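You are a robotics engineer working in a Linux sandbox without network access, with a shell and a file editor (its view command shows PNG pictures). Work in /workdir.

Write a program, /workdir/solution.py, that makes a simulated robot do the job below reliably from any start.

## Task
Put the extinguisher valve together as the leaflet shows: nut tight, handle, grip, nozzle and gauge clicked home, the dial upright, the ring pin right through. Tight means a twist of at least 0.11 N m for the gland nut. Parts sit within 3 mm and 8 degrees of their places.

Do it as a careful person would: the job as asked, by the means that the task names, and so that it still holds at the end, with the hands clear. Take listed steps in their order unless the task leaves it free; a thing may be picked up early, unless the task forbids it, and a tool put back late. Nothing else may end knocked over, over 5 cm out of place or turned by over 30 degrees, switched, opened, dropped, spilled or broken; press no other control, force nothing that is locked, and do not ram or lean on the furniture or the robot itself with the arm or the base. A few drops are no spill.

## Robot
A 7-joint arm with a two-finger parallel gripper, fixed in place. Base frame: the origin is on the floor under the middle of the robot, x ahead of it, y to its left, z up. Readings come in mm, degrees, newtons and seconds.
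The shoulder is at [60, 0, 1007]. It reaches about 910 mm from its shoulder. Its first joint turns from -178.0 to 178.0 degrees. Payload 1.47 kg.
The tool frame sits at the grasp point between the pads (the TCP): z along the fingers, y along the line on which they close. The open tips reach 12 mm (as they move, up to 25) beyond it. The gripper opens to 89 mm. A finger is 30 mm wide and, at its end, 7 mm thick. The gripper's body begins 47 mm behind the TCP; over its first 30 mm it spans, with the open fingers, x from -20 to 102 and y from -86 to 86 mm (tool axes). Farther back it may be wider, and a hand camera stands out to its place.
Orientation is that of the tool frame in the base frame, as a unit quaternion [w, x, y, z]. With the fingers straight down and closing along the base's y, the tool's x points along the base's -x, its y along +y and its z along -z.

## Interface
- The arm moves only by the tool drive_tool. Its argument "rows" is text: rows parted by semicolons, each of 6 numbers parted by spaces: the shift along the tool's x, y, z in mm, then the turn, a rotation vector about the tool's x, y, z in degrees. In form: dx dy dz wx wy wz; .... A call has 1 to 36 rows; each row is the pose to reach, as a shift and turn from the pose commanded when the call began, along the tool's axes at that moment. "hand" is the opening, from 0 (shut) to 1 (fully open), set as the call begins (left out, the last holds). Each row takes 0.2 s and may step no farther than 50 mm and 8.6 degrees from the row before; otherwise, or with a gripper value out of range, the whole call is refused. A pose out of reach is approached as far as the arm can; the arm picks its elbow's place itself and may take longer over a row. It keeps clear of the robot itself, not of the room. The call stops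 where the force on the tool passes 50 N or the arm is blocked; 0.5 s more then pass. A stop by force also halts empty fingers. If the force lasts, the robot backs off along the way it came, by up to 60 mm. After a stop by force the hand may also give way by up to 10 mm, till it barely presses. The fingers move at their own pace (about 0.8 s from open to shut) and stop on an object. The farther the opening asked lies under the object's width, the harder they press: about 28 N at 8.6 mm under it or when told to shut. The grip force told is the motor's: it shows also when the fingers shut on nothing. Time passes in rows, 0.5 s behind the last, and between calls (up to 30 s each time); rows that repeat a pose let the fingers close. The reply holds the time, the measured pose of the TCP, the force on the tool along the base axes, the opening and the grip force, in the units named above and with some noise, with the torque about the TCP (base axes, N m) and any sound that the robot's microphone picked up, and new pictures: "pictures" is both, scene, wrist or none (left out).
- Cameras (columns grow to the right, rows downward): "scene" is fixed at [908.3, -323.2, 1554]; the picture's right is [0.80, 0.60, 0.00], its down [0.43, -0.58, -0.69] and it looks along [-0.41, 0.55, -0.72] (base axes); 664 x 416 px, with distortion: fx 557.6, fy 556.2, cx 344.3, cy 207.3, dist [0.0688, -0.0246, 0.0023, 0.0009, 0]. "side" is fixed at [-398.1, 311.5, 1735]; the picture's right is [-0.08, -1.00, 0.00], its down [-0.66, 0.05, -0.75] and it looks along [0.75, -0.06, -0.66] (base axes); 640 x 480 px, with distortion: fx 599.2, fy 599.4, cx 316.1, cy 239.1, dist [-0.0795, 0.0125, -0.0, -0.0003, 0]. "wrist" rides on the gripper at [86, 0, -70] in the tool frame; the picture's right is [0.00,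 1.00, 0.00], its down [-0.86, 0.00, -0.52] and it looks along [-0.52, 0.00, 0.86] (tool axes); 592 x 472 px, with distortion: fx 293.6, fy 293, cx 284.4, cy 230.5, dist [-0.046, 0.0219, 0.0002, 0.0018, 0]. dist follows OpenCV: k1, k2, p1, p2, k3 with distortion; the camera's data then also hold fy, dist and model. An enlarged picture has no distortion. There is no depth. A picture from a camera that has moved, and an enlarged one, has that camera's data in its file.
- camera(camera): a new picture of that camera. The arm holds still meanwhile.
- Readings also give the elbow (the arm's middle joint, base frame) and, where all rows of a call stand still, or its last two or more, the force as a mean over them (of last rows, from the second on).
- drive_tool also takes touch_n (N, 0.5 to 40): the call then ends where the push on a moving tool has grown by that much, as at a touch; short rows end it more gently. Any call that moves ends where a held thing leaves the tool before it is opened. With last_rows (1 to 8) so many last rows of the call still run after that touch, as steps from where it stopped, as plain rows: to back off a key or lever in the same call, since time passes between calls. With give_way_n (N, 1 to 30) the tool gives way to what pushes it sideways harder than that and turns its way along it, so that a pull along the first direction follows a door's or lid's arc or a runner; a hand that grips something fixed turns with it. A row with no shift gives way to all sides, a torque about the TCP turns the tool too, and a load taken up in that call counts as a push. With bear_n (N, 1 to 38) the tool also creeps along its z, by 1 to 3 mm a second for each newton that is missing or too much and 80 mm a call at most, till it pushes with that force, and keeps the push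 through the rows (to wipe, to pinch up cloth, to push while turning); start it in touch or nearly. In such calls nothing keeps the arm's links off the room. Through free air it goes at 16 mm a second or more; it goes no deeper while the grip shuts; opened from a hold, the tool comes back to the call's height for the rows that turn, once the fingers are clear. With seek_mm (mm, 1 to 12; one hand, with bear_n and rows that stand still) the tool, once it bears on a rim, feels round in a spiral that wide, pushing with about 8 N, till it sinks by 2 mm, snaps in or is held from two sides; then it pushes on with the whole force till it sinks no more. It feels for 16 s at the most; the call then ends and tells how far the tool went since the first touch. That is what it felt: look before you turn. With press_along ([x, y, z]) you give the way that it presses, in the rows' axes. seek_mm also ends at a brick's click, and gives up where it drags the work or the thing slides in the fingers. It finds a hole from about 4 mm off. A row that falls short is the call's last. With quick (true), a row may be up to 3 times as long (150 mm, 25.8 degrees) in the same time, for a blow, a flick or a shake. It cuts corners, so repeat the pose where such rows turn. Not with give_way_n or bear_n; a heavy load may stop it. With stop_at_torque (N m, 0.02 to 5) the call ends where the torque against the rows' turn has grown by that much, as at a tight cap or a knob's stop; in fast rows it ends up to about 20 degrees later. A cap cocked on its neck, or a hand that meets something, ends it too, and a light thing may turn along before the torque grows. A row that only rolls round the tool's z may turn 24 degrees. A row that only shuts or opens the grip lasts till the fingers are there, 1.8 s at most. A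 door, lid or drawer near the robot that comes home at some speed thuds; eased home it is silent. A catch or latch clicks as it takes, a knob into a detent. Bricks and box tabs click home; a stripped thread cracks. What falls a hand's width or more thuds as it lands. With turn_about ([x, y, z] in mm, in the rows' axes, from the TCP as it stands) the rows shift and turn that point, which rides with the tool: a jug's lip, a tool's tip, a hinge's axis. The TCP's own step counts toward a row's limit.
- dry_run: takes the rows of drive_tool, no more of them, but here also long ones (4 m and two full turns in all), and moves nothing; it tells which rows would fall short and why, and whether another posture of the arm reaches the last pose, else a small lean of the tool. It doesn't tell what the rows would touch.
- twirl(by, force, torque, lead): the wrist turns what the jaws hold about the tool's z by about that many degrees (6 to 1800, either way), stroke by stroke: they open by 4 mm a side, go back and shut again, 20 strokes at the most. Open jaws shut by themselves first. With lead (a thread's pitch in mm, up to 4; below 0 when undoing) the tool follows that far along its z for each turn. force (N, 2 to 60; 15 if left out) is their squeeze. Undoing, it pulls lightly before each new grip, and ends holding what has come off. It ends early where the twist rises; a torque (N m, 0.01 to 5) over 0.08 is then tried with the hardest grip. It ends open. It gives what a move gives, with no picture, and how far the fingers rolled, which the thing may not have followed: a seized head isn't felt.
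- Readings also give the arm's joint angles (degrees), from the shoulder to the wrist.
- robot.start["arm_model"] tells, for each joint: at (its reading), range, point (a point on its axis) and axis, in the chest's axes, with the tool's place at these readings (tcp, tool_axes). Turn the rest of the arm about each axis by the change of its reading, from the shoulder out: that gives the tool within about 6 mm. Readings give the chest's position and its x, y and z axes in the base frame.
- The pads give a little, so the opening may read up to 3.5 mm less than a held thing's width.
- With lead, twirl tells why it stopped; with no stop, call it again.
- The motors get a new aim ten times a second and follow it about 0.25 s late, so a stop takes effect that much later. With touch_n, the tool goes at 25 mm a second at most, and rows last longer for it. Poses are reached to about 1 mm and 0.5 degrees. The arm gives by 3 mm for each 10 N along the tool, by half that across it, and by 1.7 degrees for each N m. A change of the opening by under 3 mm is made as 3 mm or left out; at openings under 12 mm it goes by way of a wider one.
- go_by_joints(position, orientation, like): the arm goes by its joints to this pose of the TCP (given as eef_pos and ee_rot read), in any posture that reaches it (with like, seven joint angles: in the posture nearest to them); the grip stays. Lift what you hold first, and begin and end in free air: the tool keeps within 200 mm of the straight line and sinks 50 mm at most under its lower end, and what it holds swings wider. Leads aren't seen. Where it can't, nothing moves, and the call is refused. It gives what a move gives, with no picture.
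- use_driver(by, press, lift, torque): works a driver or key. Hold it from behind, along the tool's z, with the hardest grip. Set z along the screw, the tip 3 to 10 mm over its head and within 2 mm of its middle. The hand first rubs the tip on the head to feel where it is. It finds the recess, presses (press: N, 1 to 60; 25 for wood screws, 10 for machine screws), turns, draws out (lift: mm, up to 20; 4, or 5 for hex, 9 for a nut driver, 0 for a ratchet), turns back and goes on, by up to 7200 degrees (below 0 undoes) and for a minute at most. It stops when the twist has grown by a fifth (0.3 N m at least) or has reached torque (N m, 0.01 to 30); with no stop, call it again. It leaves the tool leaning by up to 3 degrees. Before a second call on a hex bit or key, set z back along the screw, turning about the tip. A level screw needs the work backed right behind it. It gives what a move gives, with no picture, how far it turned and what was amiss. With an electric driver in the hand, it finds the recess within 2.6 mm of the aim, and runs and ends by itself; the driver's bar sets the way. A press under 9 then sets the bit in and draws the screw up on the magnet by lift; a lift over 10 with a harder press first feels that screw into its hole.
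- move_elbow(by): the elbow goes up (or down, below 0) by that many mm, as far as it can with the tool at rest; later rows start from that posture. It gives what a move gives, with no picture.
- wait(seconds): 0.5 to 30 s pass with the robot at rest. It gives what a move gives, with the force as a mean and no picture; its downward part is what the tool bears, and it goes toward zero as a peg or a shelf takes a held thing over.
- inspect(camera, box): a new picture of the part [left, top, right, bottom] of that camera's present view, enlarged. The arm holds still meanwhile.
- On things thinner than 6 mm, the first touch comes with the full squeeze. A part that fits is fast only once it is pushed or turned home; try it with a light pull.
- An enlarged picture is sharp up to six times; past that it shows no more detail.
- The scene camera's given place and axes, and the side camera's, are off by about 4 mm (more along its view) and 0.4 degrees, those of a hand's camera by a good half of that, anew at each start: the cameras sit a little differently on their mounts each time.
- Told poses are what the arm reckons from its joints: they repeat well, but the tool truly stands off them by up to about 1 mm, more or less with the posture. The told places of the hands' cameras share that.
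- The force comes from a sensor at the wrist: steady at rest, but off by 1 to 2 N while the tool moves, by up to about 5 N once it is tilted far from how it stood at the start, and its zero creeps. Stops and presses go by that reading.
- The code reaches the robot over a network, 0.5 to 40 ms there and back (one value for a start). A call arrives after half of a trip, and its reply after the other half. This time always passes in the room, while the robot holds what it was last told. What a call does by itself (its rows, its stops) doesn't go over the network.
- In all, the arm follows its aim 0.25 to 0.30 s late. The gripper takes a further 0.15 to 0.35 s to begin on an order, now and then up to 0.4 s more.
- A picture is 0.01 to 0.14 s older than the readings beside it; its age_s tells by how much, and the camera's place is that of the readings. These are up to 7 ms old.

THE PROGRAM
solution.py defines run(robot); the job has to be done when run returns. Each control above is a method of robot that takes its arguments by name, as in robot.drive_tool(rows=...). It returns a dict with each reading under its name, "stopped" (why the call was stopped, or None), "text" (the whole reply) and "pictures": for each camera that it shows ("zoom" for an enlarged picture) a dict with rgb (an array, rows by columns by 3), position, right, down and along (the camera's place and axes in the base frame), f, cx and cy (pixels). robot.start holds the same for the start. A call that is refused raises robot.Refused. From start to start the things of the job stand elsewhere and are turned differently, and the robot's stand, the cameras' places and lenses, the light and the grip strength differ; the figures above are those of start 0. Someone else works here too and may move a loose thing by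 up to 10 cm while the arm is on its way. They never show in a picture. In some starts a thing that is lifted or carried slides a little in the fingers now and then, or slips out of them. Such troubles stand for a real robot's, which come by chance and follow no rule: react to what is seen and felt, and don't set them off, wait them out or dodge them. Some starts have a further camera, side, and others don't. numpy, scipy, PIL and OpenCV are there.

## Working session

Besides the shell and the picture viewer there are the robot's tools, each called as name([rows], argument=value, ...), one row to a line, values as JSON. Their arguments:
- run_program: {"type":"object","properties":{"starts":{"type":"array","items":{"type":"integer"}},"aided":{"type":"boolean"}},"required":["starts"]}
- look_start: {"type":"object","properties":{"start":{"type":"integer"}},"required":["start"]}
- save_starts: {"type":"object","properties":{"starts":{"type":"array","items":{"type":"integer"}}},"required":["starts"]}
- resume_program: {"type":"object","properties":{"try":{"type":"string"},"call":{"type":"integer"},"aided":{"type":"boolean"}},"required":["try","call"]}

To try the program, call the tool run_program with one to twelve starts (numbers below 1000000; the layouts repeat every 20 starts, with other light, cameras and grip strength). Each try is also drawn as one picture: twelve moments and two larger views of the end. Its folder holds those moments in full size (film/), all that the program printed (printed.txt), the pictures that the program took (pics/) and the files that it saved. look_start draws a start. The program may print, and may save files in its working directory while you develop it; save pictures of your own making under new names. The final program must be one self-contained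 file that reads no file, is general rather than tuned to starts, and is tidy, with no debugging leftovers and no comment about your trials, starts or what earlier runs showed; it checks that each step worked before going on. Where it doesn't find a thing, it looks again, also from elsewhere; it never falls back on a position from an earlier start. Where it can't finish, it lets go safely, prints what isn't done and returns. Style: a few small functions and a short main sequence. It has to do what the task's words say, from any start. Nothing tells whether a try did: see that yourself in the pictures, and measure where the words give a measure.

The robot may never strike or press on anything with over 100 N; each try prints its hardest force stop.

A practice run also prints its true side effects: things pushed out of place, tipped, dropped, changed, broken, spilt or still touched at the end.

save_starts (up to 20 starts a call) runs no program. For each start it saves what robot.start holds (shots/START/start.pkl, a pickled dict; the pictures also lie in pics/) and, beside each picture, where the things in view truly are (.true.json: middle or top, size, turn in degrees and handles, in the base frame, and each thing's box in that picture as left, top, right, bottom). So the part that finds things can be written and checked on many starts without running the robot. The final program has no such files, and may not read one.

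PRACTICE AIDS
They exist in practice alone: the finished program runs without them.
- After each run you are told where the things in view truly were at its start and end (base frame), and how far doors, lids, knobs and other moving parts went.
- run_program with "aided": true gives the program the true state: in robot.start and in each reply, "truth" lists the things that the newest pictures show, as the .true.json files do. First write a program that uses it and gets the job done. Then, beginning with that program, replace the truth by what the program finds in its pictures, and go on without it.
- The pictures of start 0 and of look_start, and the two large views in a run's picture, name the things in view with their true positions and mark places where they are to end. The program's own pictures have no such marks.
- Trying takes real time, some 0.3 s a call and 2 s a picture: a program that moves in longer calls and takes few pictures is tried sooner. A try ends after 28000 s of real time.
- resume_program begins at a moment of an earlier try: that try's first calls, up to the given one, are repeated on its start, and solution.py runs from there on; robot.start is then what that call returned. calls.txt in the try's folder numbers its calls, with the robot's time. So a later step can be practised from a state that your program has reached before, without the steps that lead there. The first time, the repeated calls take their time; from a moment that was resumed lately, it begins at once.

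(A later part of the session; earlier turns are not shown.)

```bash
cd /workdir && ls -R src dev | head -60 && cat dev/build.sh && cat src/1_geometry.py
```

```text
dev:
base0.py
body.pkl
body2.pkl
build.sh
e1.py
e2.py
e3.py
e4.py
e5.py
e6.py
e7.py
ex.py
g1.py
k1.py
kin1.py
lib.py
m1.py
m2.py
m3.py
m4.py
m5.py
t1.py
tools.py
vis0.py

src:
1_geometry.py
2_models.py
3_vision.py
4_arm.py
#!/bin/bash
# usage: build.sh [extra dev files...]  -> solution.py ; dev/lib.py is the importable copy without extras
cd /workdir; cat src/*.py > dev/lib.py; cat dev/lib.py "$@" > solution.py; python3 -m py_compile solution.py
"""Assemble the extinguisher valve in the leaflet's order.

Every thing is a small solid model, found by matching its edges in pictures of the wrist camera.
Grasps are chosen by checking the hand against those models and against the arm's reach.
Lengths are in mm, angles in degrees, poses are 4 x 4 matrices in the robot's base frame.
"""
from dataclasses import dataclass, field
from functools import cached_property, lru_cache
from itertools import combinations, product

import cv2
import numpy as np
from scipy.spatial import ConvexHull
from scipy.spatial.transform import Rotation

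X, Y, Z = np.eye(3)
SAME = np.eye(4)


class Trouble(Exception):
    """A step did not work out."""


# ---------------------------------------------------------------- poses

def norm(v):
    return np.linalg.norm(v, axis=-1)


def unit(v):
    return np.asarray(v, float) / (norm(v)[..., None] + 1e-12)


def pose(R=np.eye(3), p=(0, 0, 0)):
    return np.vstack([np.column_stack([R, p]), [0, 0, 0, 1.]])


def shift(v):
    return pose(p=v)


def nudge(d):
    """Pose from a shift and a rotation vector."""
    return pose(Rotation.from_rotvec(d[3:], degrees=True).as_matrix(), d[:3])


def twist(T):
    """Shift and rotation vector of a pose."""
    return np.r_[T[:3, 3], Rotation.from_matrix(T[:3, :3]).as_rotvec(degrees=True)]


def turn(axis, angle):
    return nudge(np.r_[0, 0, 0, unit(axis) * angle])


def frame(z, x, p=(0, 0, 0)):
    z = unit(z)
    y = unit(np.cross(z, x))
    return pose(np.column_stack([np.cross(y, z), y, z]), p)


def inv(T):
    return pose(T[:3, :3].T, -T[:3, :3].T @ T[:3, 3])


def apply(T, points):
    return np.asarray(points) @ T[:3, :3].T + T[:3, 3]


def heading(azimuth, elevation=0):
    a, e = np.radians([azimuth, elevation])
    return np.array([np.cos(a) * np.cos(e), np.sin(a) * np.cos(e), np.sin(e)])


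def angle(a, b):
    return np.degrees(np.arccos(np.clip(np.dot(unit(a), unit(b)), -1, 1)))


def spins(step, end=360):
    return [turn(Z, a) for a in np.arange(0, end, step)]


def around(axis, count):
    F = frame(axis, np.eye(3)[np.argmin(np.abs(axis))])
    a = (np.arange(count) + .5) * 2 * np.pi / count
    return np.outer(np.cos(a), F[:3, 0]) + np.outer(np.sin(a), F[:3, 1])


def grid(xs, ys, z=0.):
    return np.array([(x, y, z) for x in xs for y in ys], float)


# ---------------------------------------------------------------- solid models

def rect(x0, x1, y0, y1, bevel=0):
    if not bevel:
        return [(x0, y0), (x1, y0), (x1, y1), (x0, y1)]
    return [(x0 + bevel, y0), (x1 - bevel, y0), (x1, y0 + bevel), (x1, y1 - bevel),
            (x1 - bevel, y1), (x0 + bevel, y1), (x0, y1 - bevel), (x0, y0 + bevel)]


class Shape:
    """Convex solids with the edges and colours that a camera sees of them."""

    def __init__(self, pitch=1.5):
        self.pitch = pitch
        self.edges = np.zeros((0, 8))      # point, tangent, radius of a round outline, its slope
        self.cloud = np.zeros((0, 3))
        self.solids = []
        self.paints = []

    def add(self, points, tangent, radius=0., slope=0.):
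        for side in (1, -1) if np.any(radius) else (1,):
            one = side * np.ones(len(points))
            rows = np.column_stack([points, np.broadcast_to(tangent, points.shape), one * radius, one * slope])
            self.edges = np.vstack([self.edges, rows])

    def line(self, a, b, r0=0., r1=0.):
        a, b = np.array(a, float), np.array(b, float)
        count = int(norm(b - a) / self.pitch)
        t = (np.arange(count) + .5) / max(count, 1)
        self.add(a + np.outer(t, b - a), unit(b - a), r0 + t * (r1 - r0), (r1 - r0) / norm(b - a))
        return self

    def path(self, *points):
            self.line(a, b)
        return self

    def circle(self, centre, axis, radius, tube=0.):
        out = around(axis, max(12, int(2 * np.pi * radius / self.pitch)))
        self.add(centre + radius * out, np.cross(axis, out), tube)
        if tube:
            self.cloud = np.vstack([self.cloud] + [centre + radius * out + tube * d for d in (out, axis, -axis)])
        return self

    def solid(self, bottom, top):
        planes = ConvexHull(np.vstack([bottom, top])).equations
        self.solids.append(planes[np.unique(planes.round(3), axis=0, return_index=True)[1]])
        ends = [(c, np.roll(c, 1, 0)) for c in (bottom, top)] + [(bottom, top)]
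        lines = [np.linspace(a, b, int(norm(b - a) / (2.5 * self.pitch)) + 1, endpoint=False)
                 for starts, stops in ends for a, b in zip(starts, stops)]
        self.cloud = np.vstack([self.cloud] + lines)

    def prism(self, outline, low, high, axis=2):
        bottom, top = (np.insert(np.array(outline, float), axis, v, axis=1) for v in (low, high))
        self.solid(bottom, top)
        self.path(*bottom, bottom[0]).path(*top, top[0])
        for a, b in zip(bottom, top):
            self.line(a, b)
        return self

    def cone(self, z0, r0, z1, r1, rims=(0, 1), origin=(0, 0, 0), axis=Z):
        ends = [(origin + axis * z0, r0), (origin + axis * z1, r1)]
        self.solid(*(c + r * around(axis, 14) for c, r in ends))
        self.line(ends[0][0], ends[1][0], r0, r1)
        for i in rims:
            self.circle(ends[i][0], axis, ends[i][1])
        return self

    def paint(self, colour, points):
        self.paints += [(colour, p) for p in np.array(points, float)]
        return self

    @cached_property
    def planes(self):
        most = max(map(len, self.solids))
        return np.array([np.resize(s, (most, 4)) for s in self.solids], np.float32).transpose(1, 0, 2)

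    @cached_property
    def middle(self):
        return (self.cloud.min(0) + self.cloud.max(0)) / 2

    @cached_property
    def radius(self):
        return norm(self.cloud - self.middle).max()

    def heights(self, points):
        """Height of each point over each face: faces x solids x points."""
        return self.planes[..., :3] @ points.T.astype(np.float32) + self.planes[..., 3:]

    def distance(self, points, within):
        near = points[norm(points - self.middle) < self.radius + within]
        return min(within, self.heights(near).max(0).min()) if len(near) else within

    def hides(self, points, eye, shrink):
        start = self.heights(points) + shrink
        rate = self.heights(eye[None]) + shrink - start
        t = -start / np.where(np.abs(rate) < 1e-6, 1e-6, rate)
        enter = np.maximum(np.where(rate < 0, t, 0).max(0), 0)
        return (enter < np.where(rate >= 0, t, 1).min(0)).any(0)

    def outline(self, eye, most):
        edges = self.edges[np.linspace(0, len(self.edges) - 1, min(most, len(self.edges))).astype(int)]
        side = unit(np.cross(edges[:, 3:6], eye - edges[:, :3]))
        return edges[:, :3] + edges[:, 6:7] * side, edges[:, 3:6] + edges[:, 7:8] * side


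def clearance(shape, T, others, within=30.):
    """Least gap between a placed shape and other placed shapes, if under `within`."""
    for other, U in others:
        D = inv(U) @ T
        if norm(apply(D, shape.middle) - other.middle) < shape.radius + other.radius + within:
            within = other.distance(apply(D, shape.cloud), within)
            within = shape.distance(apply(inv(D), other.cloud), within)
    return within
```

```bash
cd /workdir && cat src/2_models.py && cat src/3_vision.py
```

```text
# ---------------------------------------------------------------- the hand and the things

FULL_OPENING = 89.
CAMERA = frame([-.5177, 0, .8555], Y, [86, 0, -70])


def tip_reach(opening):
    """How far the finger tips stand beyond the TCP: the fingers swing on links."""
    return np.sqrt(55 ** 2 - (opening / 2 - 8.8) ** 2) - 29.6


@lru_cache(None)
def hand_shape(opening):
    shape, tip, half, elbow = Shape(4), tip_reach(opening), opening / 2, 52 + .385 * opening
    for k in (1, -1):
        shape.prism(rect(k * half, k * (half + 7), tip - 20, tip), -15, 15, 0)
        link = [(half, tip - 20), (half + 13, tip - 20), (half + 20, tip - 42), (elbow, -38), (elbow, -62), (half, -62)]
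        shape.prism([(k * y, z) for y, z in link], -16, 16, 0)
    shape.pitch = 10
    shape.prism([(-20, -47), (20, -47), (38, -140), (-38, -140)], -52, 52, 1)
    shape.prism(rect(-62, -25, -130, -85), -20, 20, 1)
    shape.prism([(70, -79), (102, -60), (116, -85), (86, -104)], -18, 18, 1)
    shape.prism([(90, -85), (98, -95), (38, -135), (30, -125)], -6, 6, 1)
    return shape.prism(rect(-50, 50, -50, 50, 29), -290, -140)


def body_shape():
    """The valve body on its jig: x towards the nozzle's port, the gauge's port towards -y."""
    shape = Shape(3).prism(rect(-49.6, 49.6, -39.7, 39.7), 0, 9.8).prism(rect(-71.9, 71.9, -11.9, 11.9), 0, 3.7)
    shape.pitch = 2
    shape.cone(10, 19, 35, 19, [1]).cone(35, 15.5, 45, 15.5, []).prism(rect(-20, 20, -18, 18, 3), 45, 77)
    shape.prism(rect(-15, 15, -14, 14, 1.5), 76, 87.5).cone(87, 11, 98.3, 11, [1]).circle(98.6 * Z, Z, 8.4)
    for axis, face in ((X, 30), (-Y, 28)):
        shape.cone(17, 9.5, face - .3, 9.5, [1], 60 * Z, axis).circle(60 * Z + (face - 1.4) * axis, axis, 4.8)
    shape.paint("blue", grid((-42, -25, 25, 42), (-15, 0, 15, 32), 10)).paint("blue", grid((-54, 54), (-8, 8), 4))
    return shape.paint("brass", [(0, -17.5, 72), (19.5, 0, 72), (0, 17.5, 60), (-19.5, 0, 60), (13, 0, 88), (-13, 0, 88)])


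def holder_shape():
    shape = Shape(4).prism(rect(-55, 55, -85, 85, 4), 0, 17.8).cone(17, 4, 25, 4, [1], (-30, -60, 0))
    for x, y, radius in ((30, 60, 5), (30, 0, 5), (-30, 0, 4.7), (-30, 60, 3)):
        shape.circle(np.array([x, y, 17.8]), Z, radius)
    return shape.paint("dark", grid((-47, 0, 47), (-77, -30, 30, 77), 18))


def spring_shape():
    shape = Shape(1).cone(.5, 6.9, 23.5, 6.9)
    return shape.paint("steel", [6.9 * d + z * Z for z in (5, 12, 19) for d in around(Z, 6)])


def stem_shape():
    shape = Shape(1).cone(0, 4, 9, 4, [0]).cone(9, 7.8, 12.4, 7.8).cone(12.4, 7.9, 16, 7.9, [1])
    shape.cone(16, 4, 42.7, 4, []).cone(42.7, 4, 44, 2.8, [1])
    return shape.paint("brass", [4 * d + z * Z for z in (22, 30, 38) for d in around(Z, 6)])


def nut_shape():
    shape = Shape(1.2).cone(0, 13.3, 16, 13.3).circle(16 * Z, Z, 4.9)
    return shape.paint("steel", 9 * around(Z, 8) + 16 * Z)


def bonnet_shape():
    """A part of the job next door that looks much like the nut."""
    shape = Shape(1.5).cone(0, 15.5, 18, 15.5).circle(18 * Z, Z, 4.2)
    return shape.paint("steel", 10 * around(Z, 8) + 18 * Z)


def handle_shape():
    shape = Shape(2).prism(rect(-20.9, 25, -18.6, 18.6), 0, 11.8).prism(rect(-89, -20.9, .5, 9.8), -9.4, 9.4, 1)
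    cheek = [(-20.9, 11.8), (25, 11.8), (25, 48.3), (19.2, 54), (-15.1, 54), (-20.9, 48.3)]
    for k in (1, -1):
        shape.prism(cheek, 15.8 * k, 18.8 * k, 1).circle(np.array([-12, 18.8 * k, 42]), Y, 3)
        shape.paint("dark", [(x, 18.8 * k, z) for x in (-14, 2, 18) for z in (8, 28, 48)])
        shape.paint("dark", [(x, 9.4 * k, 5) for x in range(-84, -25, 11)])
    shape.paint("dark", grid(range(-84, -25, 11), (0,), 10))
    return shape.cone(-16, 3, 16, 3, [], (20, 0, 46.5), Y)


def grip_shape():
    side = [(-107, 0), (8.6, 0), (8.6, 12), (4.8, 15.8), (-39, 15.8), (-104.6, 9.3), (-107, 5)]
    shape = Shape(2).prism(side, -13.8, 13.8, 1)
    for y in (-13.8, 13.8):
        shape.path((-3.6, y, 0), (-3.6, y, 3), (3.6, y, 3), (3.6, y, 0))
        shape.paint("red", [(x, y, 5) for x in range(-100, 0, 19)])
    for x in range(-100, 5, 20):
        shape.paint("red", grid((x,), (-9, 9), min(15.8, 19.7 + .1 * x))).paint("red", grid((x,), (-9, 9), 0))
    return shape


def pin_shape():
    shape = Shape(1.2).cone(0, 1.9, 45.3, 1.9, []).circle(59.5 * Z, Y, 12.8, 1.5)
    return shape.paint("yellow", 12.8 * around(Y, 12) + 59.5 * Z)


def gauge_shape():
    """The dial faces +z, with the green field towards +y."""
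    shape = Shape(1.2).cone(0, 4.5, 10, 4.5, [0]).cone(10, 15, 23.4, 15).cone(23.4, 15, 24.7, 13.8, [1])
    return shape.paint("steel", 11.5 * around(Z, 8) + 24.7 * Z)


def nozzle_shape():
    shape = Shape(1.2).cone(0, 3.2, 1.2, 4.4, [0]).cone(1.2, 4.4, 9, 4.4, []).cone(9, 8, 19, 8, [0])
    shape.cone(19, 8, 20.8, 6.8, []).cone(20.8, 6.8, 55.2, 11.5, [1])
    return shape.paint("dark", [r * d + z * Z for z, r in ((14, 8), (30, 8.1), (40, 9.4), (50, 10.8)) for d in around(Z, 7)])


BODY, HOLDER, BONNET = body_shape(), holder_shape(), bonnet_shape()
LEAFLET = Shape(12).prism([(0, 0), (200, 0), (165, 275), (150, 275)], -250, 250, 0)


# ---------------------------------------------------------------- pictures

BINS = 8
COLOURS = ("blue", "red", "yellow", "brass", "dark", "steel")


def ramp(x, zero, one):
    return np.clip((x - zero) / (one - zero), 0, 1)


class View:
    """An undistorted picture with its camera's pose and whatever of the hand may hide things in it."""

    def __init__(self, picture, mount=SAME, screens=(), wood=None):
        self.rgb, self.f, self.centre = picture["rgb"], picture["f"], np.array([picture["cx"], picture["cy"]])
        if "dist" in picture:
            K = np.array([[self.f, 0, self.centre[0]], [0, self.f, self.centre[1]], [0, 0, 1]])
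            self.rgb = cv2.undistort(self.rgb, K, np.array(picture["dist"], float))
        self.told = frame(picture["along"], picture["right"], picture["position"])
        self.T = self.told @ mount
        self.screens, self.wood = list(screens), wood
        self.size = np.array(self.rgb.shape[1::-1])
        self.cache = {}

    @property
    def eye(self):
        return self.T[:3, 3]

    def project(self, points):
        local = (points - self.eye) @ self.T[:3, :3]
        return self.centre + self.f * local[..., :2] / np.maximum(local[..., 2:], 1), local[..., 2]

    def covers(self, points, margin=3):
        uv = self.project(points)[0]
        return ((uv > margin) & (uv < self.size - 1 - margin)).all(-1)

    def sees(self, points, others=()):
        seen = self.covers(points)
        for shape, T in [*self.screens, *others]:
            seen[seen] = ~shape.hides(apply(inv(T), points[seen]), apply(inv(T), self.eye), -.7)
        return seen

    def on_plane(self, uv, z):
        ray = self.T[:3, :3] @ np.r_[(uv - self.centre) / self.f, 1]
        return self.eye + ray * (z - self.eye[2]) / ray[2]

    def smooth(self, sigma):
        sigma = max(1., round(2 * sigma) / 2)
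        if sigma not in self.cache:
            self.cache[sigma] = cv2.GaussianBlur(np.sqrt(self.rgb + np.float32(8)), (0, 0), sigma)
        return self.cache[sigma]

    def sample(self, uv, sigma):
        uv = uv.astype(np.float32)
        return cv2.remap(self.smooth(sigma), uv[..., 0], uv[..., 1], cv2.INTER_LINEAR, borderMode=cv2.BORDER_REPLICATE)

    @cached_property
    def colours(self):
        """How much each pixel looks like each of COLOURS."""
        r, g, b = (self.smooth(1) ** 2 - 6).transpose(2, 0, 1)
        return np.array([ramp(b / r, 1.25, 1.5), ramp(r / g, 1.5, 1.9), ramp(g / b, 1.6, 2), ramp(g / b, 1.5, 1.9),
                         ramp(r / b, 1.35, 1.15), ramp(r / b, 1.35, 1.15)], np.float32)

    def evidence(self, slack):
        """Maps of how near an edge of each direction lies, followed by the colour maps."""
        key = "slack", max(1, round(slack))
        if key not in self.cache:
            image = self.smooth(slack / 3)
            gx, gy = (cv2.Sobel(image, -1, *d) * max(1, slack / 3) / 8 for d in ((1, 0), (0, 1)))
            strength = np.sqrt((gx * gx + gy * gy).sum(2))
            direction = np.arctan2(2 * (gx * gy).sum(2), (gx * gx - gy * gy).sum(2))
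            disc = cv2.getStructuringElement(cv2.MORPH_ELLIPSE, (2 * (key[1] // 2) + 1,) * 2)
            maps = [ramp(strength, .05, .25) * ramp(np.cos(direction - 2 * np.pi * k / BINS), .5, .9) for k in range(BINS)]
            maps = np.array([cv2.GaussianBlur(cv2.dilate(m.astype(np.float32), disc), (0, 0), slack / 3) for m in maps])
            self.cache[key] = np.concatenate([maps - .5 * np.roll(maps, BINS // 2, 0), self.colours])
        return self.cache[key]


def visible_edges(shape, T, view, most=2000):
    """Points of the edges that the shape turns to the camera, and the edges' normals in the picture."""
    eye = apply(inv(T), view.eye)
    points, tangents = shape.outline(eye, most)
    front = ~shape.hides(points, eye, .3)
    points, tangents = apply(T, points[front]), tangents[front] @ T[:3, :3].T
    uv, depth = view.project(points)
    along = view.project(points + tangents)[0] - uv
    keep = norm(along) * depth / view.f > .25
    return points[keep], unit(along[keep])[:, ::-1] * [1, -1]


def match_edges(shape, T, view, reach, others):
    """For each visible edge point: its place, its plane's normal, the way to the picture's edge, that edge's strength."""
    points, normals = visible_edges(shape, T, view)
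    seen = view.sees(points, others)
    points, normals = points[seen], normals[seen]
    if not len(points):
        return points, points, np.zeros(0), np.zeros(0)
    uv, depth = view.project(points)
    scale = view.f / np.median(depth)
    step = max(reach * scale, 2.5) / 8
    line = uv[:, None] + step * np.arange(-10, 11)[:, None] * normals[:, None]
    aside = max(1.5, .35 * scale) * normals[:, None, ::-1] * [1, -1]
    profile = sum(view.sample(line + k * aside, .7 * step) for k in (-1, 0, 1)) / 3
    slope = norm(profile[:, 2:] - profile[:, :-2]) * max(1, .7 * step) / (2 * step)
    before, here, after = slope[:, :-2], slope[:, 1:-1], slope[:, 2:]
    peaks = (here > before) & (here >= after)
    best = (peaks * np.sqrt(here) * np.exp(-.7 * (np.arange(-8, 9) / 8) ** 2)).argmax(1)
    a, b, c, found = (v[np.arange(len(best)), best] for v in (before, here, after, peaks))
    offset = step * (best - 8 + np.clip(.5 * (a - c) / np.minimum(a - 2 * b + c, -1e-6), -.5, .5))
    planes = np.column_stack([normals, -(normals * (uv - view.centre)).sum(1) / view.f]) @ view.T[:3, :3].T
    return points, planes, offset * depth / view.f, found * ramp(b, .04, .24)


def motion_rows(points, planes, F):
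    """How the points move along the plane normals under small shifts and turns of frame F."""
    n = planes @ F[:3, :3]
    return np.hstack([n, np.radians(np.cross(apply(inv(F), points), n))])


def fit(shape, T, views, play, others=(), axes=None, reaches=(2.5, 1.7, 1.2, .8, .5, .5), mount_play=None):
    """Refine a pose by its edges; `play` is its uncertainty along and about `axes` (else the base's, at its middle).

    With `mount_play` the views' common camera mount is refined too. Returns the pose and the share of edges found.
    """
    F = shift(apply(T, shape.middle)) if axes is None else axes
    prior = np.diag(.5 / np.maximum(np.r_[play, mount_play or [0] * 6], 1e-3)) ** 2
    start, mounts, x = T, [v.T for v in views], np.zeros(12)
    for reach in reaches:
        matches = [match_edges(shape, T, v, reach, others) for v in views]
        J = np.vstack([np.hstack([motion_rows(*m[:2], F), -motion_rows(*m[:2], v.T)]) for m, v in zip(matches, views)])
        offset, strength = (np.concatenate([m[i] for m in matches]) for i in (2, 3))
        step = np.zeros(12)
        for _ in range(6):
            weight = strength / (1 + ((offset - J @ step) / (reach / 3)) ** 2)
            step = np.linalg.solve(J.T * weight @ J + prior, J.T @ (weight * offset) - prior @ x)
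        x += step
        T = F @ nudge(x[:6]) @ inv(F) @ start
        for view, mount in zip(views, mounts):
            view.T = mount @ nudge(x[6:]) if mount_play else mount
    return T, (strength * (np.abs(offset - J @ step) < .4)).sum() / max(len(offset), 20)


def template(shape, T, view):
    """Points of a placed shape and the evidence map in which each should score; edges and colours weigh 2 to 1."""
    points, normals = visible_edges(shape, T, view, 160)
    bins = np.round(np.arctan2(normals[:, 1], normals[:, 0]) * BINS / np.pi).astype(int) % BINS
    painted = np.array([p for _, p in shape.paints])
    front = ~shape.hides(painted, apply(inv(T), view.eye), .6)
    kinds = np.array([BINS + COLOURS.index(c) for c, _ in shape.paints])[front]
    weights = np.r_[np.full(len(bins), 2 / max(len(bins), 1)), np.full(len(kinds), 1 / max(len(kinds), 1))]
    return np.vstack([points, apply(T, painted[front])]), np.r_[bins, kinds], weights / weights.sum()


def scores(shape, T, spots, views, slack):
    """How well the views show the shape at pose T shifted to each of some close-lying spots."""
    middle, total, weight = spots.mean(0), np.zeros(len(spots)), np.full(len(spots), .05)
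    for view in views:
        if not view.covers(middle + T[:3, 3], -60):
            continue
        points, kinds, weights = template(shape, shift(middle) @ T, view)
        maps = view.evidence(slack * view.f / max(view.eye[2] - middle[2], 50) * -view.T[2, 2])
        uv = np.rint(view.project(points + (spots - middle)[:, None])[0]).astype(int)
        inside = ((uv >= 0) & (uv < view.size)).all(2) * weights
        uv = np.clip(uv, 0, view.size - 1)
        total += (maps[kinds, uv[..., 1], uv[..., 0]] * inside).sum(1)
        weight += inside.sum(1)
    return total / np.maximum(weight, .8)


def search(shape, poses, spots, views, slack, count=4):
    """The best few distinct placements among the poses shifted to the spots, as (score, pose)."""
    found = []
    tiles = np.unique(np.floor((spots[:, :2] - spots[:, :2].min(0)) / 70), axis=0, return_inverse=True)[1].ravel()
    for tile, T in product(range(tiles.max() + 1), poses):
        near = spots[tiles == tile]
        marks = scores(shape, T, near, views, slack)
        found += [(marks[i], shift(near[i]) @ T) for i in np.argsort(-marks)[:8]]
    best = []
    for mark, T in sorted(found, key=lambda f: -f[0]):
        if all(norm(apply(T, shape.middle) - apply(U, shape.middle)) > 12 for _, U in best):
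            best.append((mark, T))
            if len(best) == count:
                break
    return best
```

```bash
cd /workdir && cat src/4_arm.py && cat dev/tools.py && cat dev/t1.py
```

```text
# ---------------------------------------------------------------- the arm

class Chain:
    """The arm's kinematics, for many postures at once."""

    def __init__(self, start):
        model, chest = start["arm_model"], pose(np.array(start["chest axes"]).T, start["chest position"])
        self.zero, (self.low, self.high) = np.array(model["at"]), np.array(model["range"]).T
        self.points, self.axes = apply(chest, model["point"]), unit(model["axis"]) @ chest[:3, :3].T
        self.tool = chest @ pose(np.array(model["tool_axes"]).T, model["tcp"])
        self.shoulder = self.points[0]

    def forward(self, q):
        """Tool poses, and a point and the direction of each joint's axis."""
        T, (points, axes) = np.tile(SAME, (len(q), 1, 1)), np.zeros((2, len(q), 7, 3))
        turns = Rotation.from_rotvec(((q - self.zero)[..., None] * self.axes).reshape(-1, 3), degrees=True)
        for i, R in enumerate(turns.as_matrix().reshape(-1, 7, 3, 3).swapaxes(0, 1)):
            axes[:, i], points[:, i] = T[:, :3, :3] @ self.axes[i], T[:, :3, :3] @ self.points[i] + T[:, :3, 3]
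            T[:, :3, :3] = T[:, :3, :3] @ R
            T[:, :3, 3] = points[:, i] - T[:, :3, :3] @ self.points[i]
        return T @ self.tool, points, axes

    def solve(self, goals, q, rounds=30, wrap=False):
        """Postures near q that reach the goals, and whether each does."""
        goals, q = np.array(goals), np.array(np.broadcast_to(q, (len(goals), 7)), float)
        for _ in range(rounds):
            T, points, axes = self.forward(q)
            off = Rotation.from_matrix(goals[:, :3, :3] @ T[:, :3, :3].swapaxes(1, 2)).as_rotvec()
            error = np.hstack([(goals[:, :3, 3] - T[:, :3, 3]) / 300, off])
            J = np.concatenate([np.cross(axes, T[:, None, :3, 3] - points) / 300, axes], 2)
            step = np.degrees(J @ np.linalg.solve(J.swapaxes(1, 2) @ J + 1e-3 * np.eye(6), error[..., None]))[..., 0]
            q += step * np.minimum(1, 25 / (np.abs(step).max(1, keepdims=True) + 1e-9))
            if wrap:
                q[:, 6] = (q[:, 6] + 180) % 360 - 180
            q = np.clip(q, self.low, self.high)
        return q, np.abs(error).max(1) < 2e-3

    def strain(self, q):
        """Cost of postures: infinite at the joints' ends, with a low elbow or close to the robot's own column."""
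        T, points, _ = self.forward(q)
        room = np.minimum(q - self.low, self.high - q).min(1)
        hand = [T[:, :3, 3], points[:, 4], T[:, :3, :3] @ CAMERA[:3, 3] + T[:, :3, 3], T[:, :3, 3] - 260 * T[:, :3, 2]]
        column = np.min([norm((p - self.shoulder)[:, :2]) for p in hand], 0)
        cost = (q[:, 2] / 70) ** 2 + (q[:, 4] / 120) ** 2 + 2 * ramp(room, 35, 8) + 2 * ramp(q[:, 3], 65, 35)
        good = (room > 8) & (q[:, 3] > 35) & (q[:, 3] < 166) & (column > 165) & (points[:, 3, 2] > self.shoulder[2])
        return np.where(good, cost + 2 * ramp(column, 240, 165), np.inf)

    def postures(self, goals):
        """The easiest posture for each goal, and its strain."""
        goals = np.array(goals)
        wrist = goals[:, :3, 3] - 250 * goals[:, :3, 2] - self.shoulder
        seeds = np.array([(0, 15, 0, 100, 0, 60, 0), (0, 15, 0, 100, 70, 50, -90), (0, 15, 0, 100, -70, 50, 90),
                          (0, 15, 0, 120, 0, -20, 170)], float)[:, None].repeat(len(goals), 1)
        seeds[..., 0] = np.degrees(np.arctan2(wrist[:, 1], wrist[:, 0]))
        q, reached = self.solve(np.tile(goals, (len(seeds), 1, 1)), seeds.reshape(-1, 7), wrap=True)
        strain = np.where(reached, self.strain(q), np.inf).reshape(len(seeds), -1)
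        best = strain.argmin(0), np.arange(len(goals))
        return q.reshape(seeds.shape)[best], strain[best]


class Arm:
    """The robot's controls in terms of base-frame poses."""

    def __init__(self, robot):
        self.robot, self.reading, self.chain = robot, robot.start, Chain(robot.start)
        self.aim, self.mount, self.wood, self.heard = self.T, SAME, None, ""
        self.lens = robot.start["pictures"]["wrist"]

    @property
    def T(self):
        return pose(Rotation.from_quat(np.roll(self.reading["ee_rot"], -1)).as_matrix(), self.reading["eef_pos"])

    @property
    def q(self):
        return np.array(self.reading["joint angles"])

    @property
    def opening(self):
        return self.reading["gripper_width"]

    @property
    def force(self):
        return np.array(self.reading.get("mean force", self.reading["force"]))

    def call(self, control, **arguments):
        try:
            self.reading = getattr(self.robot, control)(**arguments)
        except self.robot.Refused as refusal:
            raise Trouble(f"{control} was refused: {refusal}") from None
        self.heard += str(self.reading.get("heard", ""))
        return self.reading

    def line(self, T, step=40., rest=0, opening=None, **options):
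        """Go straight to T in rows of at most `step`, then stand for `rest` rows. True if nothing stopped it."""
        way = twist(inv(self.aim) @ T)
        count = max(1, int(np.ceil(max(norm(way[:3]) / step, norm(way[3:]) / min(8, step)))))
        if count + rest > 36:
            halfway = self.aim @ nudge(way / 2)
            return self.line(halfway, step, 0, opening, **options) and self.line(T, step, rest, **options)
        rows = ";".join(" ".join(f"{v:.3f}" for v in way * min(1, (i + 1) / count)) for i in range(count + rest))
        if opening is not None:
            options["hand"] = float(np.clip(opening / FULL_OPENING, 0, 1))
        stopped = self.call("drive_tool", rows=rows, **options)["stopped"]
        self.aim = self.T if stopped else T
        return not stopped

    def fingers(self, opening):
        self.line(self.aim, opening=opening)

    def swing(self, T, q):
        """Go by the joints to pose T in posture q."""
        orientation = np.roll(Rotation.from_matrix(T[:3, :3]).as_quat(), 1)
        self.call("go_by_joints", position=T[:3, 3].tolist(), orientation=orientation.tolist(), like=q.tolist())
        self.aim = self.T

    def picture(self, point, radius):
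        """An enlarged wrist picture that takes in a ball about the point."""
        local = apply(inv(self.T @ CAMERA @ self.mount), point)
        size = np.array(self.lens["rgb"].shape[1::-1])
        half = size * np.clip(self.lens["f"] * radius / max(local[2], 1) / size[1], 1 / 12, .49)
        middle = np.array([self.lens["cx"], self.lens["cy"]]) + self.lens["f"] * local[:2] / max(local[2], 1)
        middle = np.clip(middle, half, size - half)
        reply = self.call("inspect", camera="wrist", box=[int(v) for v in np.r_[middle - half, middle + half]])
        return View(reply["pictures"]["zoom"], self.mount, [(hand_shape(round(self.opening)), self.T)], self.wood)


import numpy as np, cv2, pickle, glob, json, os, sys
np.set_printoptions(precision=2, suppress=True, linewidth=160)
def ray(p,u,v):
    if 'dist' in p:
        K=np.array([[p['f'],0,p['cx']],[0,p.get('fy',p['f']),p['cy']],[0,0,1]])
        x,y=cv2.undistortPoints(np.array([[[u,v]]],float),K,np.array(p['dist'],float))[0,0]
    else: x,y=(u-p['cx'])/p['f'],(v-p['cy'])/p.get('fy',p['f'])
    d=np.array(p['right'])*x+np.array(p['down'])*y+np.array(p['along']); return np.array(p['position'],float),d/np.linalg.norm(d)
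def onz(p,u,v,z):
    o,d=ray(p,u,v); return o+d*(z-o[2])/d[2]
def tri(obs):
    A=np.zeros((3,3));b=np.zeros(3);R=[]
    for p,u,v in obs:
        o,d=ray(p,u,v);M=np.eye(3)-np.outer(d,d);A+=M;b+=M@o;R.append((M,o))
    X=np.linalg.solve(A,b);return X,[round(float(np.linalg.norm(M@(X-o))),2) for M,o in R]
def load(run,name):
    f=glob.glob(f'/workdir/runs/{run}*/**/s_{name}.pkl',recursive=True); return pickle.load(open(f[0],'rb'))
def sheet(ims,out,cols=2,size=None,names=None,gamma=1.0):
    g=[]
    for i,x in enumerate(ims):
        im=(x['rgb'] if isinstance(x,dict) else x)[:,:,::-1].copy()
        if gamma!=1: im=(255*(im/255.)**gamma).astype(np.uint8)
        if size is None: size=im.shape[1::-1]
        if im.shape[1::-1]!=tuple(size): im=cv2.resize(im,size,interpolation=cv2.INTER_AREA)
        n=names[i] if names else (x.get('name','') if isinstance(x,dict) else '')
        cv2.putText(im,str(n),(4,16),0,0.55,(0,255,255),1); g.append(im)
    while len(g)%cols: g.append(g[0]*0)
    cv2.imwrite(out,np.vstack([np.hstack(g[i:i+cols]) for i in range(0,len(g),cols)]))
import sys,time; sys.path.insert(0,'/workdir/dev')
from tools import *
from lib import *
def blue_spots(view, shoulder, z):
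    mask = cv2.morphologyEx((view.colours[0] > .5).astype(np.uint8), cv2.MORPH_CLOSE, np.ones((5, 5)))
    _, _, stats, centres = cv2.connectedComponentsWithStats(mask)
    out=[]
    for st,c in zip(stats[1:],centres[1:]):
        P=view.on_plane(c,z); area=st[4]*(norm(P-view.eye)/view.f)**2/max(.2,unit(view.eye-P)[2])
        if 1500<area<20000 and norm((P-shoulder)[:2])<1000: out.append((P,area))
    return out
for i in range(20):
    s=pickle.load(open(f'shots/{i}/start.pkl','rb'));t=time.time();o=''
    for c in ('scene','side'):
        v=View(s['pictures'][c]);r=[]
        for P,area in blue_spots(v,np.array([60,0,1007]),760):
            spots=grid(np.arange(-21,22,3),np.arange(-21,22,3))+[P[0],P[1],750]
            m,T=search(BODY,spins(10),spots,[v],4,1)[0];r.append((m,T,area))
        r.sort(key=lambda x:-x[0]);o+=' || '+' '.join('%.2f (%d %d y%d a%d)'%(m,*T[:2,3],twist(T)[5],a) for m,T,a in r[:2])
    print(i,o,'%.1fs'%(time.time()-t))
```

View /workdir/start0/pics/000_scene.png

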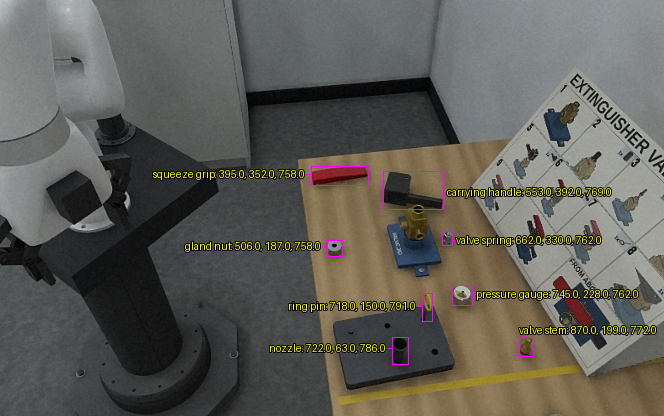

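View /workdir/start0/pics/000_side.png

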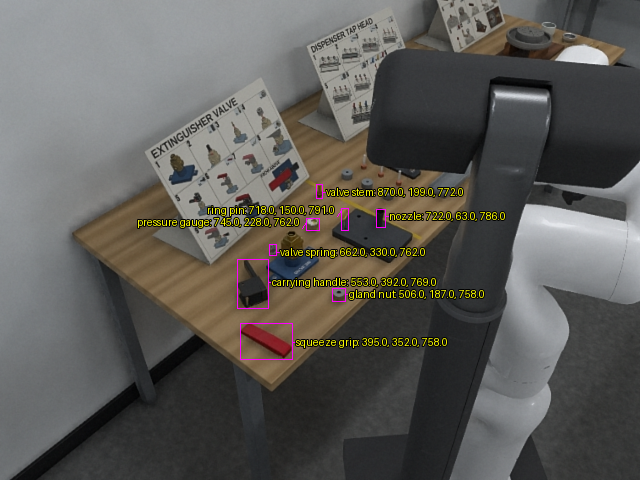

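```bash
cd /workdir && ls shots/0 shots/0/pics; cat shots/0/pics/*side*.true.json | head -c 3000; ls runs; cat dev/e7.py; cat dev/ex.py
```

```text
shots/0:
pics
start.pkl

shots/0/pics:
000_scene.json
000_scene.png
000_scene.true.json
000_side.json
000_side.png
000_side.true.json
000_wrist.json
000_wrist.png
000_wrist.true.json
{"time_s": 0.0, "things": [{"name": "valve spring", "centre": [662.0, 330.0, 762.0], "size": [14.0, 14.0, 24.0], "yaw": 8.0, "tilt": 0, "foot_top_z": [750.0, 774.0], "box": [269, 244, 276, 255]}, {"name": "valve stem", "centre": [870.0, 199.0, 772.0], "size": [16.0, 16.0, 44.0], "yaw": 142.0, "tilt": 0, "foot_top_z": [750.0, 794.0], "box": [316, 184, 322, 198]}, {"name": "ring pin", "centre": [718.0, 150.0, 791.0], "size": [31.0, 4.0, 75.0], "yaw": -41.0, "tilt": 4, "foot_top_z": [753.0, 829.0], "box": [341, 208, 348, 230]}, {"name": "gland nut", "centre": [506.0, 187.0, 758.0], "size": [26.0, 26.0, 16.0], "yaw": 143.0, "tilt": 0, "foot_top_z": [750.0, 766.0], "box": [332, 288, 345, 301]}, {"name": "carrying handle", "centre": [553.0, 392.0, 769.0], "size": [115.0, 38.0, 54.0], "yaw": -157.0, "tilt": 90, "foot_top_z": [750.0, 788.0], "box": [237, 259, 268, 308]}, {"name": "squeeze grip", "centre": [395.0, 352.0, 758.0], "size": [116.0, 28.0, 16.0], "yaw": -130.0, "tilt": 0, "foot_top_z": [750.0, 766.0], "box": [240, 323, 292, 359]}, {"name": "pressure gauge", "centre": [745.0, 228.0, 762.0], "size": [30.0, 30.0, 25.0], "yaw": 174.0, "tilt": 0, "foot_top_z": [750.0, 775.0], "box": [306, 218, 319, 230]}, {"name": "nozzle", "centre": [722.0, 63.0, 786.0], "size": [23.0, 23.0, 55.0], "yaw": 138.0, "tilt": 0, "foot_top_z": [759.0, 814.0], "box": [376, 209, 385, 227]}]}002_start1
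003_start2
004_start2
005_start2
006_start2
007_start2
008_start2
009_start2
010_start2
def say(a, tag):
    r = a.r; print(tag, apply1(inv(BODY), r["eef_pos"]), "F", BODY[:3, :3].T @ r["force"], "w", r["gripper_width"], r.get("heard", ""), "STOP" if r["stopped"] else "")
def push(a, d, total, fmax=42, step=2):
    for i in range(int(total / step)):
        a.move(sh(a.cmd, d * step), hold=2); say(a, "  +")
        if -np.dot(a.r["force"], d) > fmax or a.r["stopped"] or "snap" in a.r["text"]: break
def run(robot):
    a = Arm(robot); BX, BY = BODY[:3, 0], BODY[:3, 1]
    P = pose(Rot.from_euler("ZYX", [-62.42, -1.58, -3.4], degrees=True).as_matrix(), [699.94, 89.46, 752.68])
    G = tool_at(-Z, -X, np.array([0, 0, 52.]), 3)
    pick(a, P @ G, 25); a.move(back(a.cmd, 20))
    goal = BODY @ pose(np.column_stack([Z * 0 + X, Z, -Y]) @ rot(Z, 0), [-11.9, 24.8, 119])
    T = goal @ G; print(T); over(a, back(T, 70), 1000); a.move(back(T, 50), hold=2); say(a, "pre"); print(a.q); pics(a, "a", BODY[:3, 3] + UP * 119 - BY * 25); truth(a, "pin")
    a.move(back(T, -2), step=2, touch_n=3); say(a, "pin touch"); print(apply1(inv(BODY), T[:3, 3])); pics(a, "b", BODY[:3, 3] + UP * 119 - BY * 25)
    push(a, BY, 8, 10); truth(a, "pin")
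    a.move(sh(a.T, 0), hold=1); a.move(a.cmd, hand=.25, hold=3); a.move(back(a.cmd, 70)); truth(a, "pin")
    # gauge: Z out of the dial, Y = green
    P = pose(rot(UP, -45), [682.2, -148.4, 749.5]); c = s = .7071
    G = tool_at(-Z * c - Y * s, -Y, np.array([0, -7, 13.]), 30)
    pick(a, P @ G, 46)
    goal = BODY @ pose(np.column_stack([X, Z, -Y]), [0, -18, 60]); T = goal @ G
    over(a, sh(T, -BY * 60), 1000); a.move(sh(T, -BY * 60)); a.move(sh(T, -BY * 15), hold=2); pics(a, "c", goal[:3, 3] - BY * 20); truth(a, "gauge")
    a.move(sh(T, BY * 1), step=2, touch_n=3); say(a, "gauge touch"); print(apply1(inv(BODY), T[:3, 3]))
    push(a, BY, 30); pics(a, "d", goal[:3, 3] - BY * 20)
    a.move(sh(a.T, 0), hold=1); a.move(a.cmd, hand=.5, hold=3); a.move(sh(a.cmd, -BY * 60)); truth(a, "gauge")
    P = pose(frame(np.array([-.966, .25, .07]), np.cross(UP, [-.966, .25, .07])), [745.15, -93.43, 756.15]); print(P)
    c, s = np.cos(np.radians(35)), np.sin(np.radians(35))
    G = tool_at(-Y * c - Z * s, -Z, np.array([0, 2, 24.]), 18)
    pick(a, P @ G, 36)
    goal = BODY @ pose(np.column_stack([Y, Z, X]), [21, 0, 60]); T = goal @ G
    over(a, sh(T, BX * 60), 1000); a.move(sh(T, BX * 60)); a.move(sh(T, BX * 15), hold=2); pics(a, "e", goal[:3, 3] + BX * 20); truth(a, "nozzle")
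def tip(w): return -29.6 + np.sqrt(55**2 - (w / 2 - 8.8)**2)
BODY = pose(rot(UP, -45.09), [545.13, 141.8, 750.3]); X, Y, Z = np.eye(3)
def sh(T, v): return pose(T[:3, :3], T[:3, 3] + v)
def back(T, d): return sh(T, -d * T[:3, 2])
def extra(r):
    t = [l for l in r["text"].split("\n") if not l.split(":")[0] in ("time_s", "eef_pos", "ee_rot", "force", "torque", "gripper_width", "grip_force", "joint angles", "elbow", "chest position", "chest axes", "joints allow a turn about the tool's z of")]
    return [x[:150] for x in t]
def say(a, tag):
    r = a.r; print(tag, apply1(inv(BODY), r["eef_pos"]), "F", BODY[:3, :3].T @ r["force"], "M", BODY[:3, :3].T @ r["torque"], "w", r["gripper_width"], r["grip_force"], extra(r))
def apply1(T, p): return T[:3, :3] @ p + T[:3, 3]
def over(a, T, z=960):
    a.move(sh(a.cmd, UP * max(0, z - a.cmd[2, 3]))); a.jump(sh(T, UP * max(0, z - T[2, 3])))
def pick(a, T, w, app=50):
    over(a, back(T, app)); a.move(back(T, app), hand=w / 89); a.move(back(T, 10)); a.move(T, step=4, hold=2)
    a.move(T, hand=0); say(a, "grip"); a.move(sh(T, UP * 30), step=10)
def truth(a, name, cam="scene"):
    r = a.robot.camera(camera=cam)
    for t in r["truth"]:
        if name in t["name"]: print("  truth", t["name"], apply1(inv(BODY), t["centre"]), t["yaw"] + 45, t["tilt"], np.array(t["foot_top_z"]) - 750)
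def pics(a, name, P, half=14):
    p = a.robot.start["pictures"]["scene"] if "scene" in a.robot.start["pictures"] else None
    if not hasattr(a, "sc"): a.sc = a.snap("tmp", cam="scene")
    a.snap(name + "s", zbox(a.sc, P, 36), cam="scene")
    w = dict(zip(("right", "down", "along", "position"), (a.T @ CAM)[:3].T), f=293.6, cx=284.4, cy=230.5)
    a.snap(name + "w", zbox(w, P, 90))
def push(a, d, total, fmax=42, step=1.5):
    for i in range(int(total / step)):
        a.move(sh(a.cmd, d * step), hold=2); say(a, "  +")
        if -np.dot(a.r["force"], d) > fmax or a.r["stopped"] or "click" in a.r["text"]: break
def tool_at(z, x, tip_at, w): return pose(frame(z, x), tip_at - unit(z) * tip(w))
```

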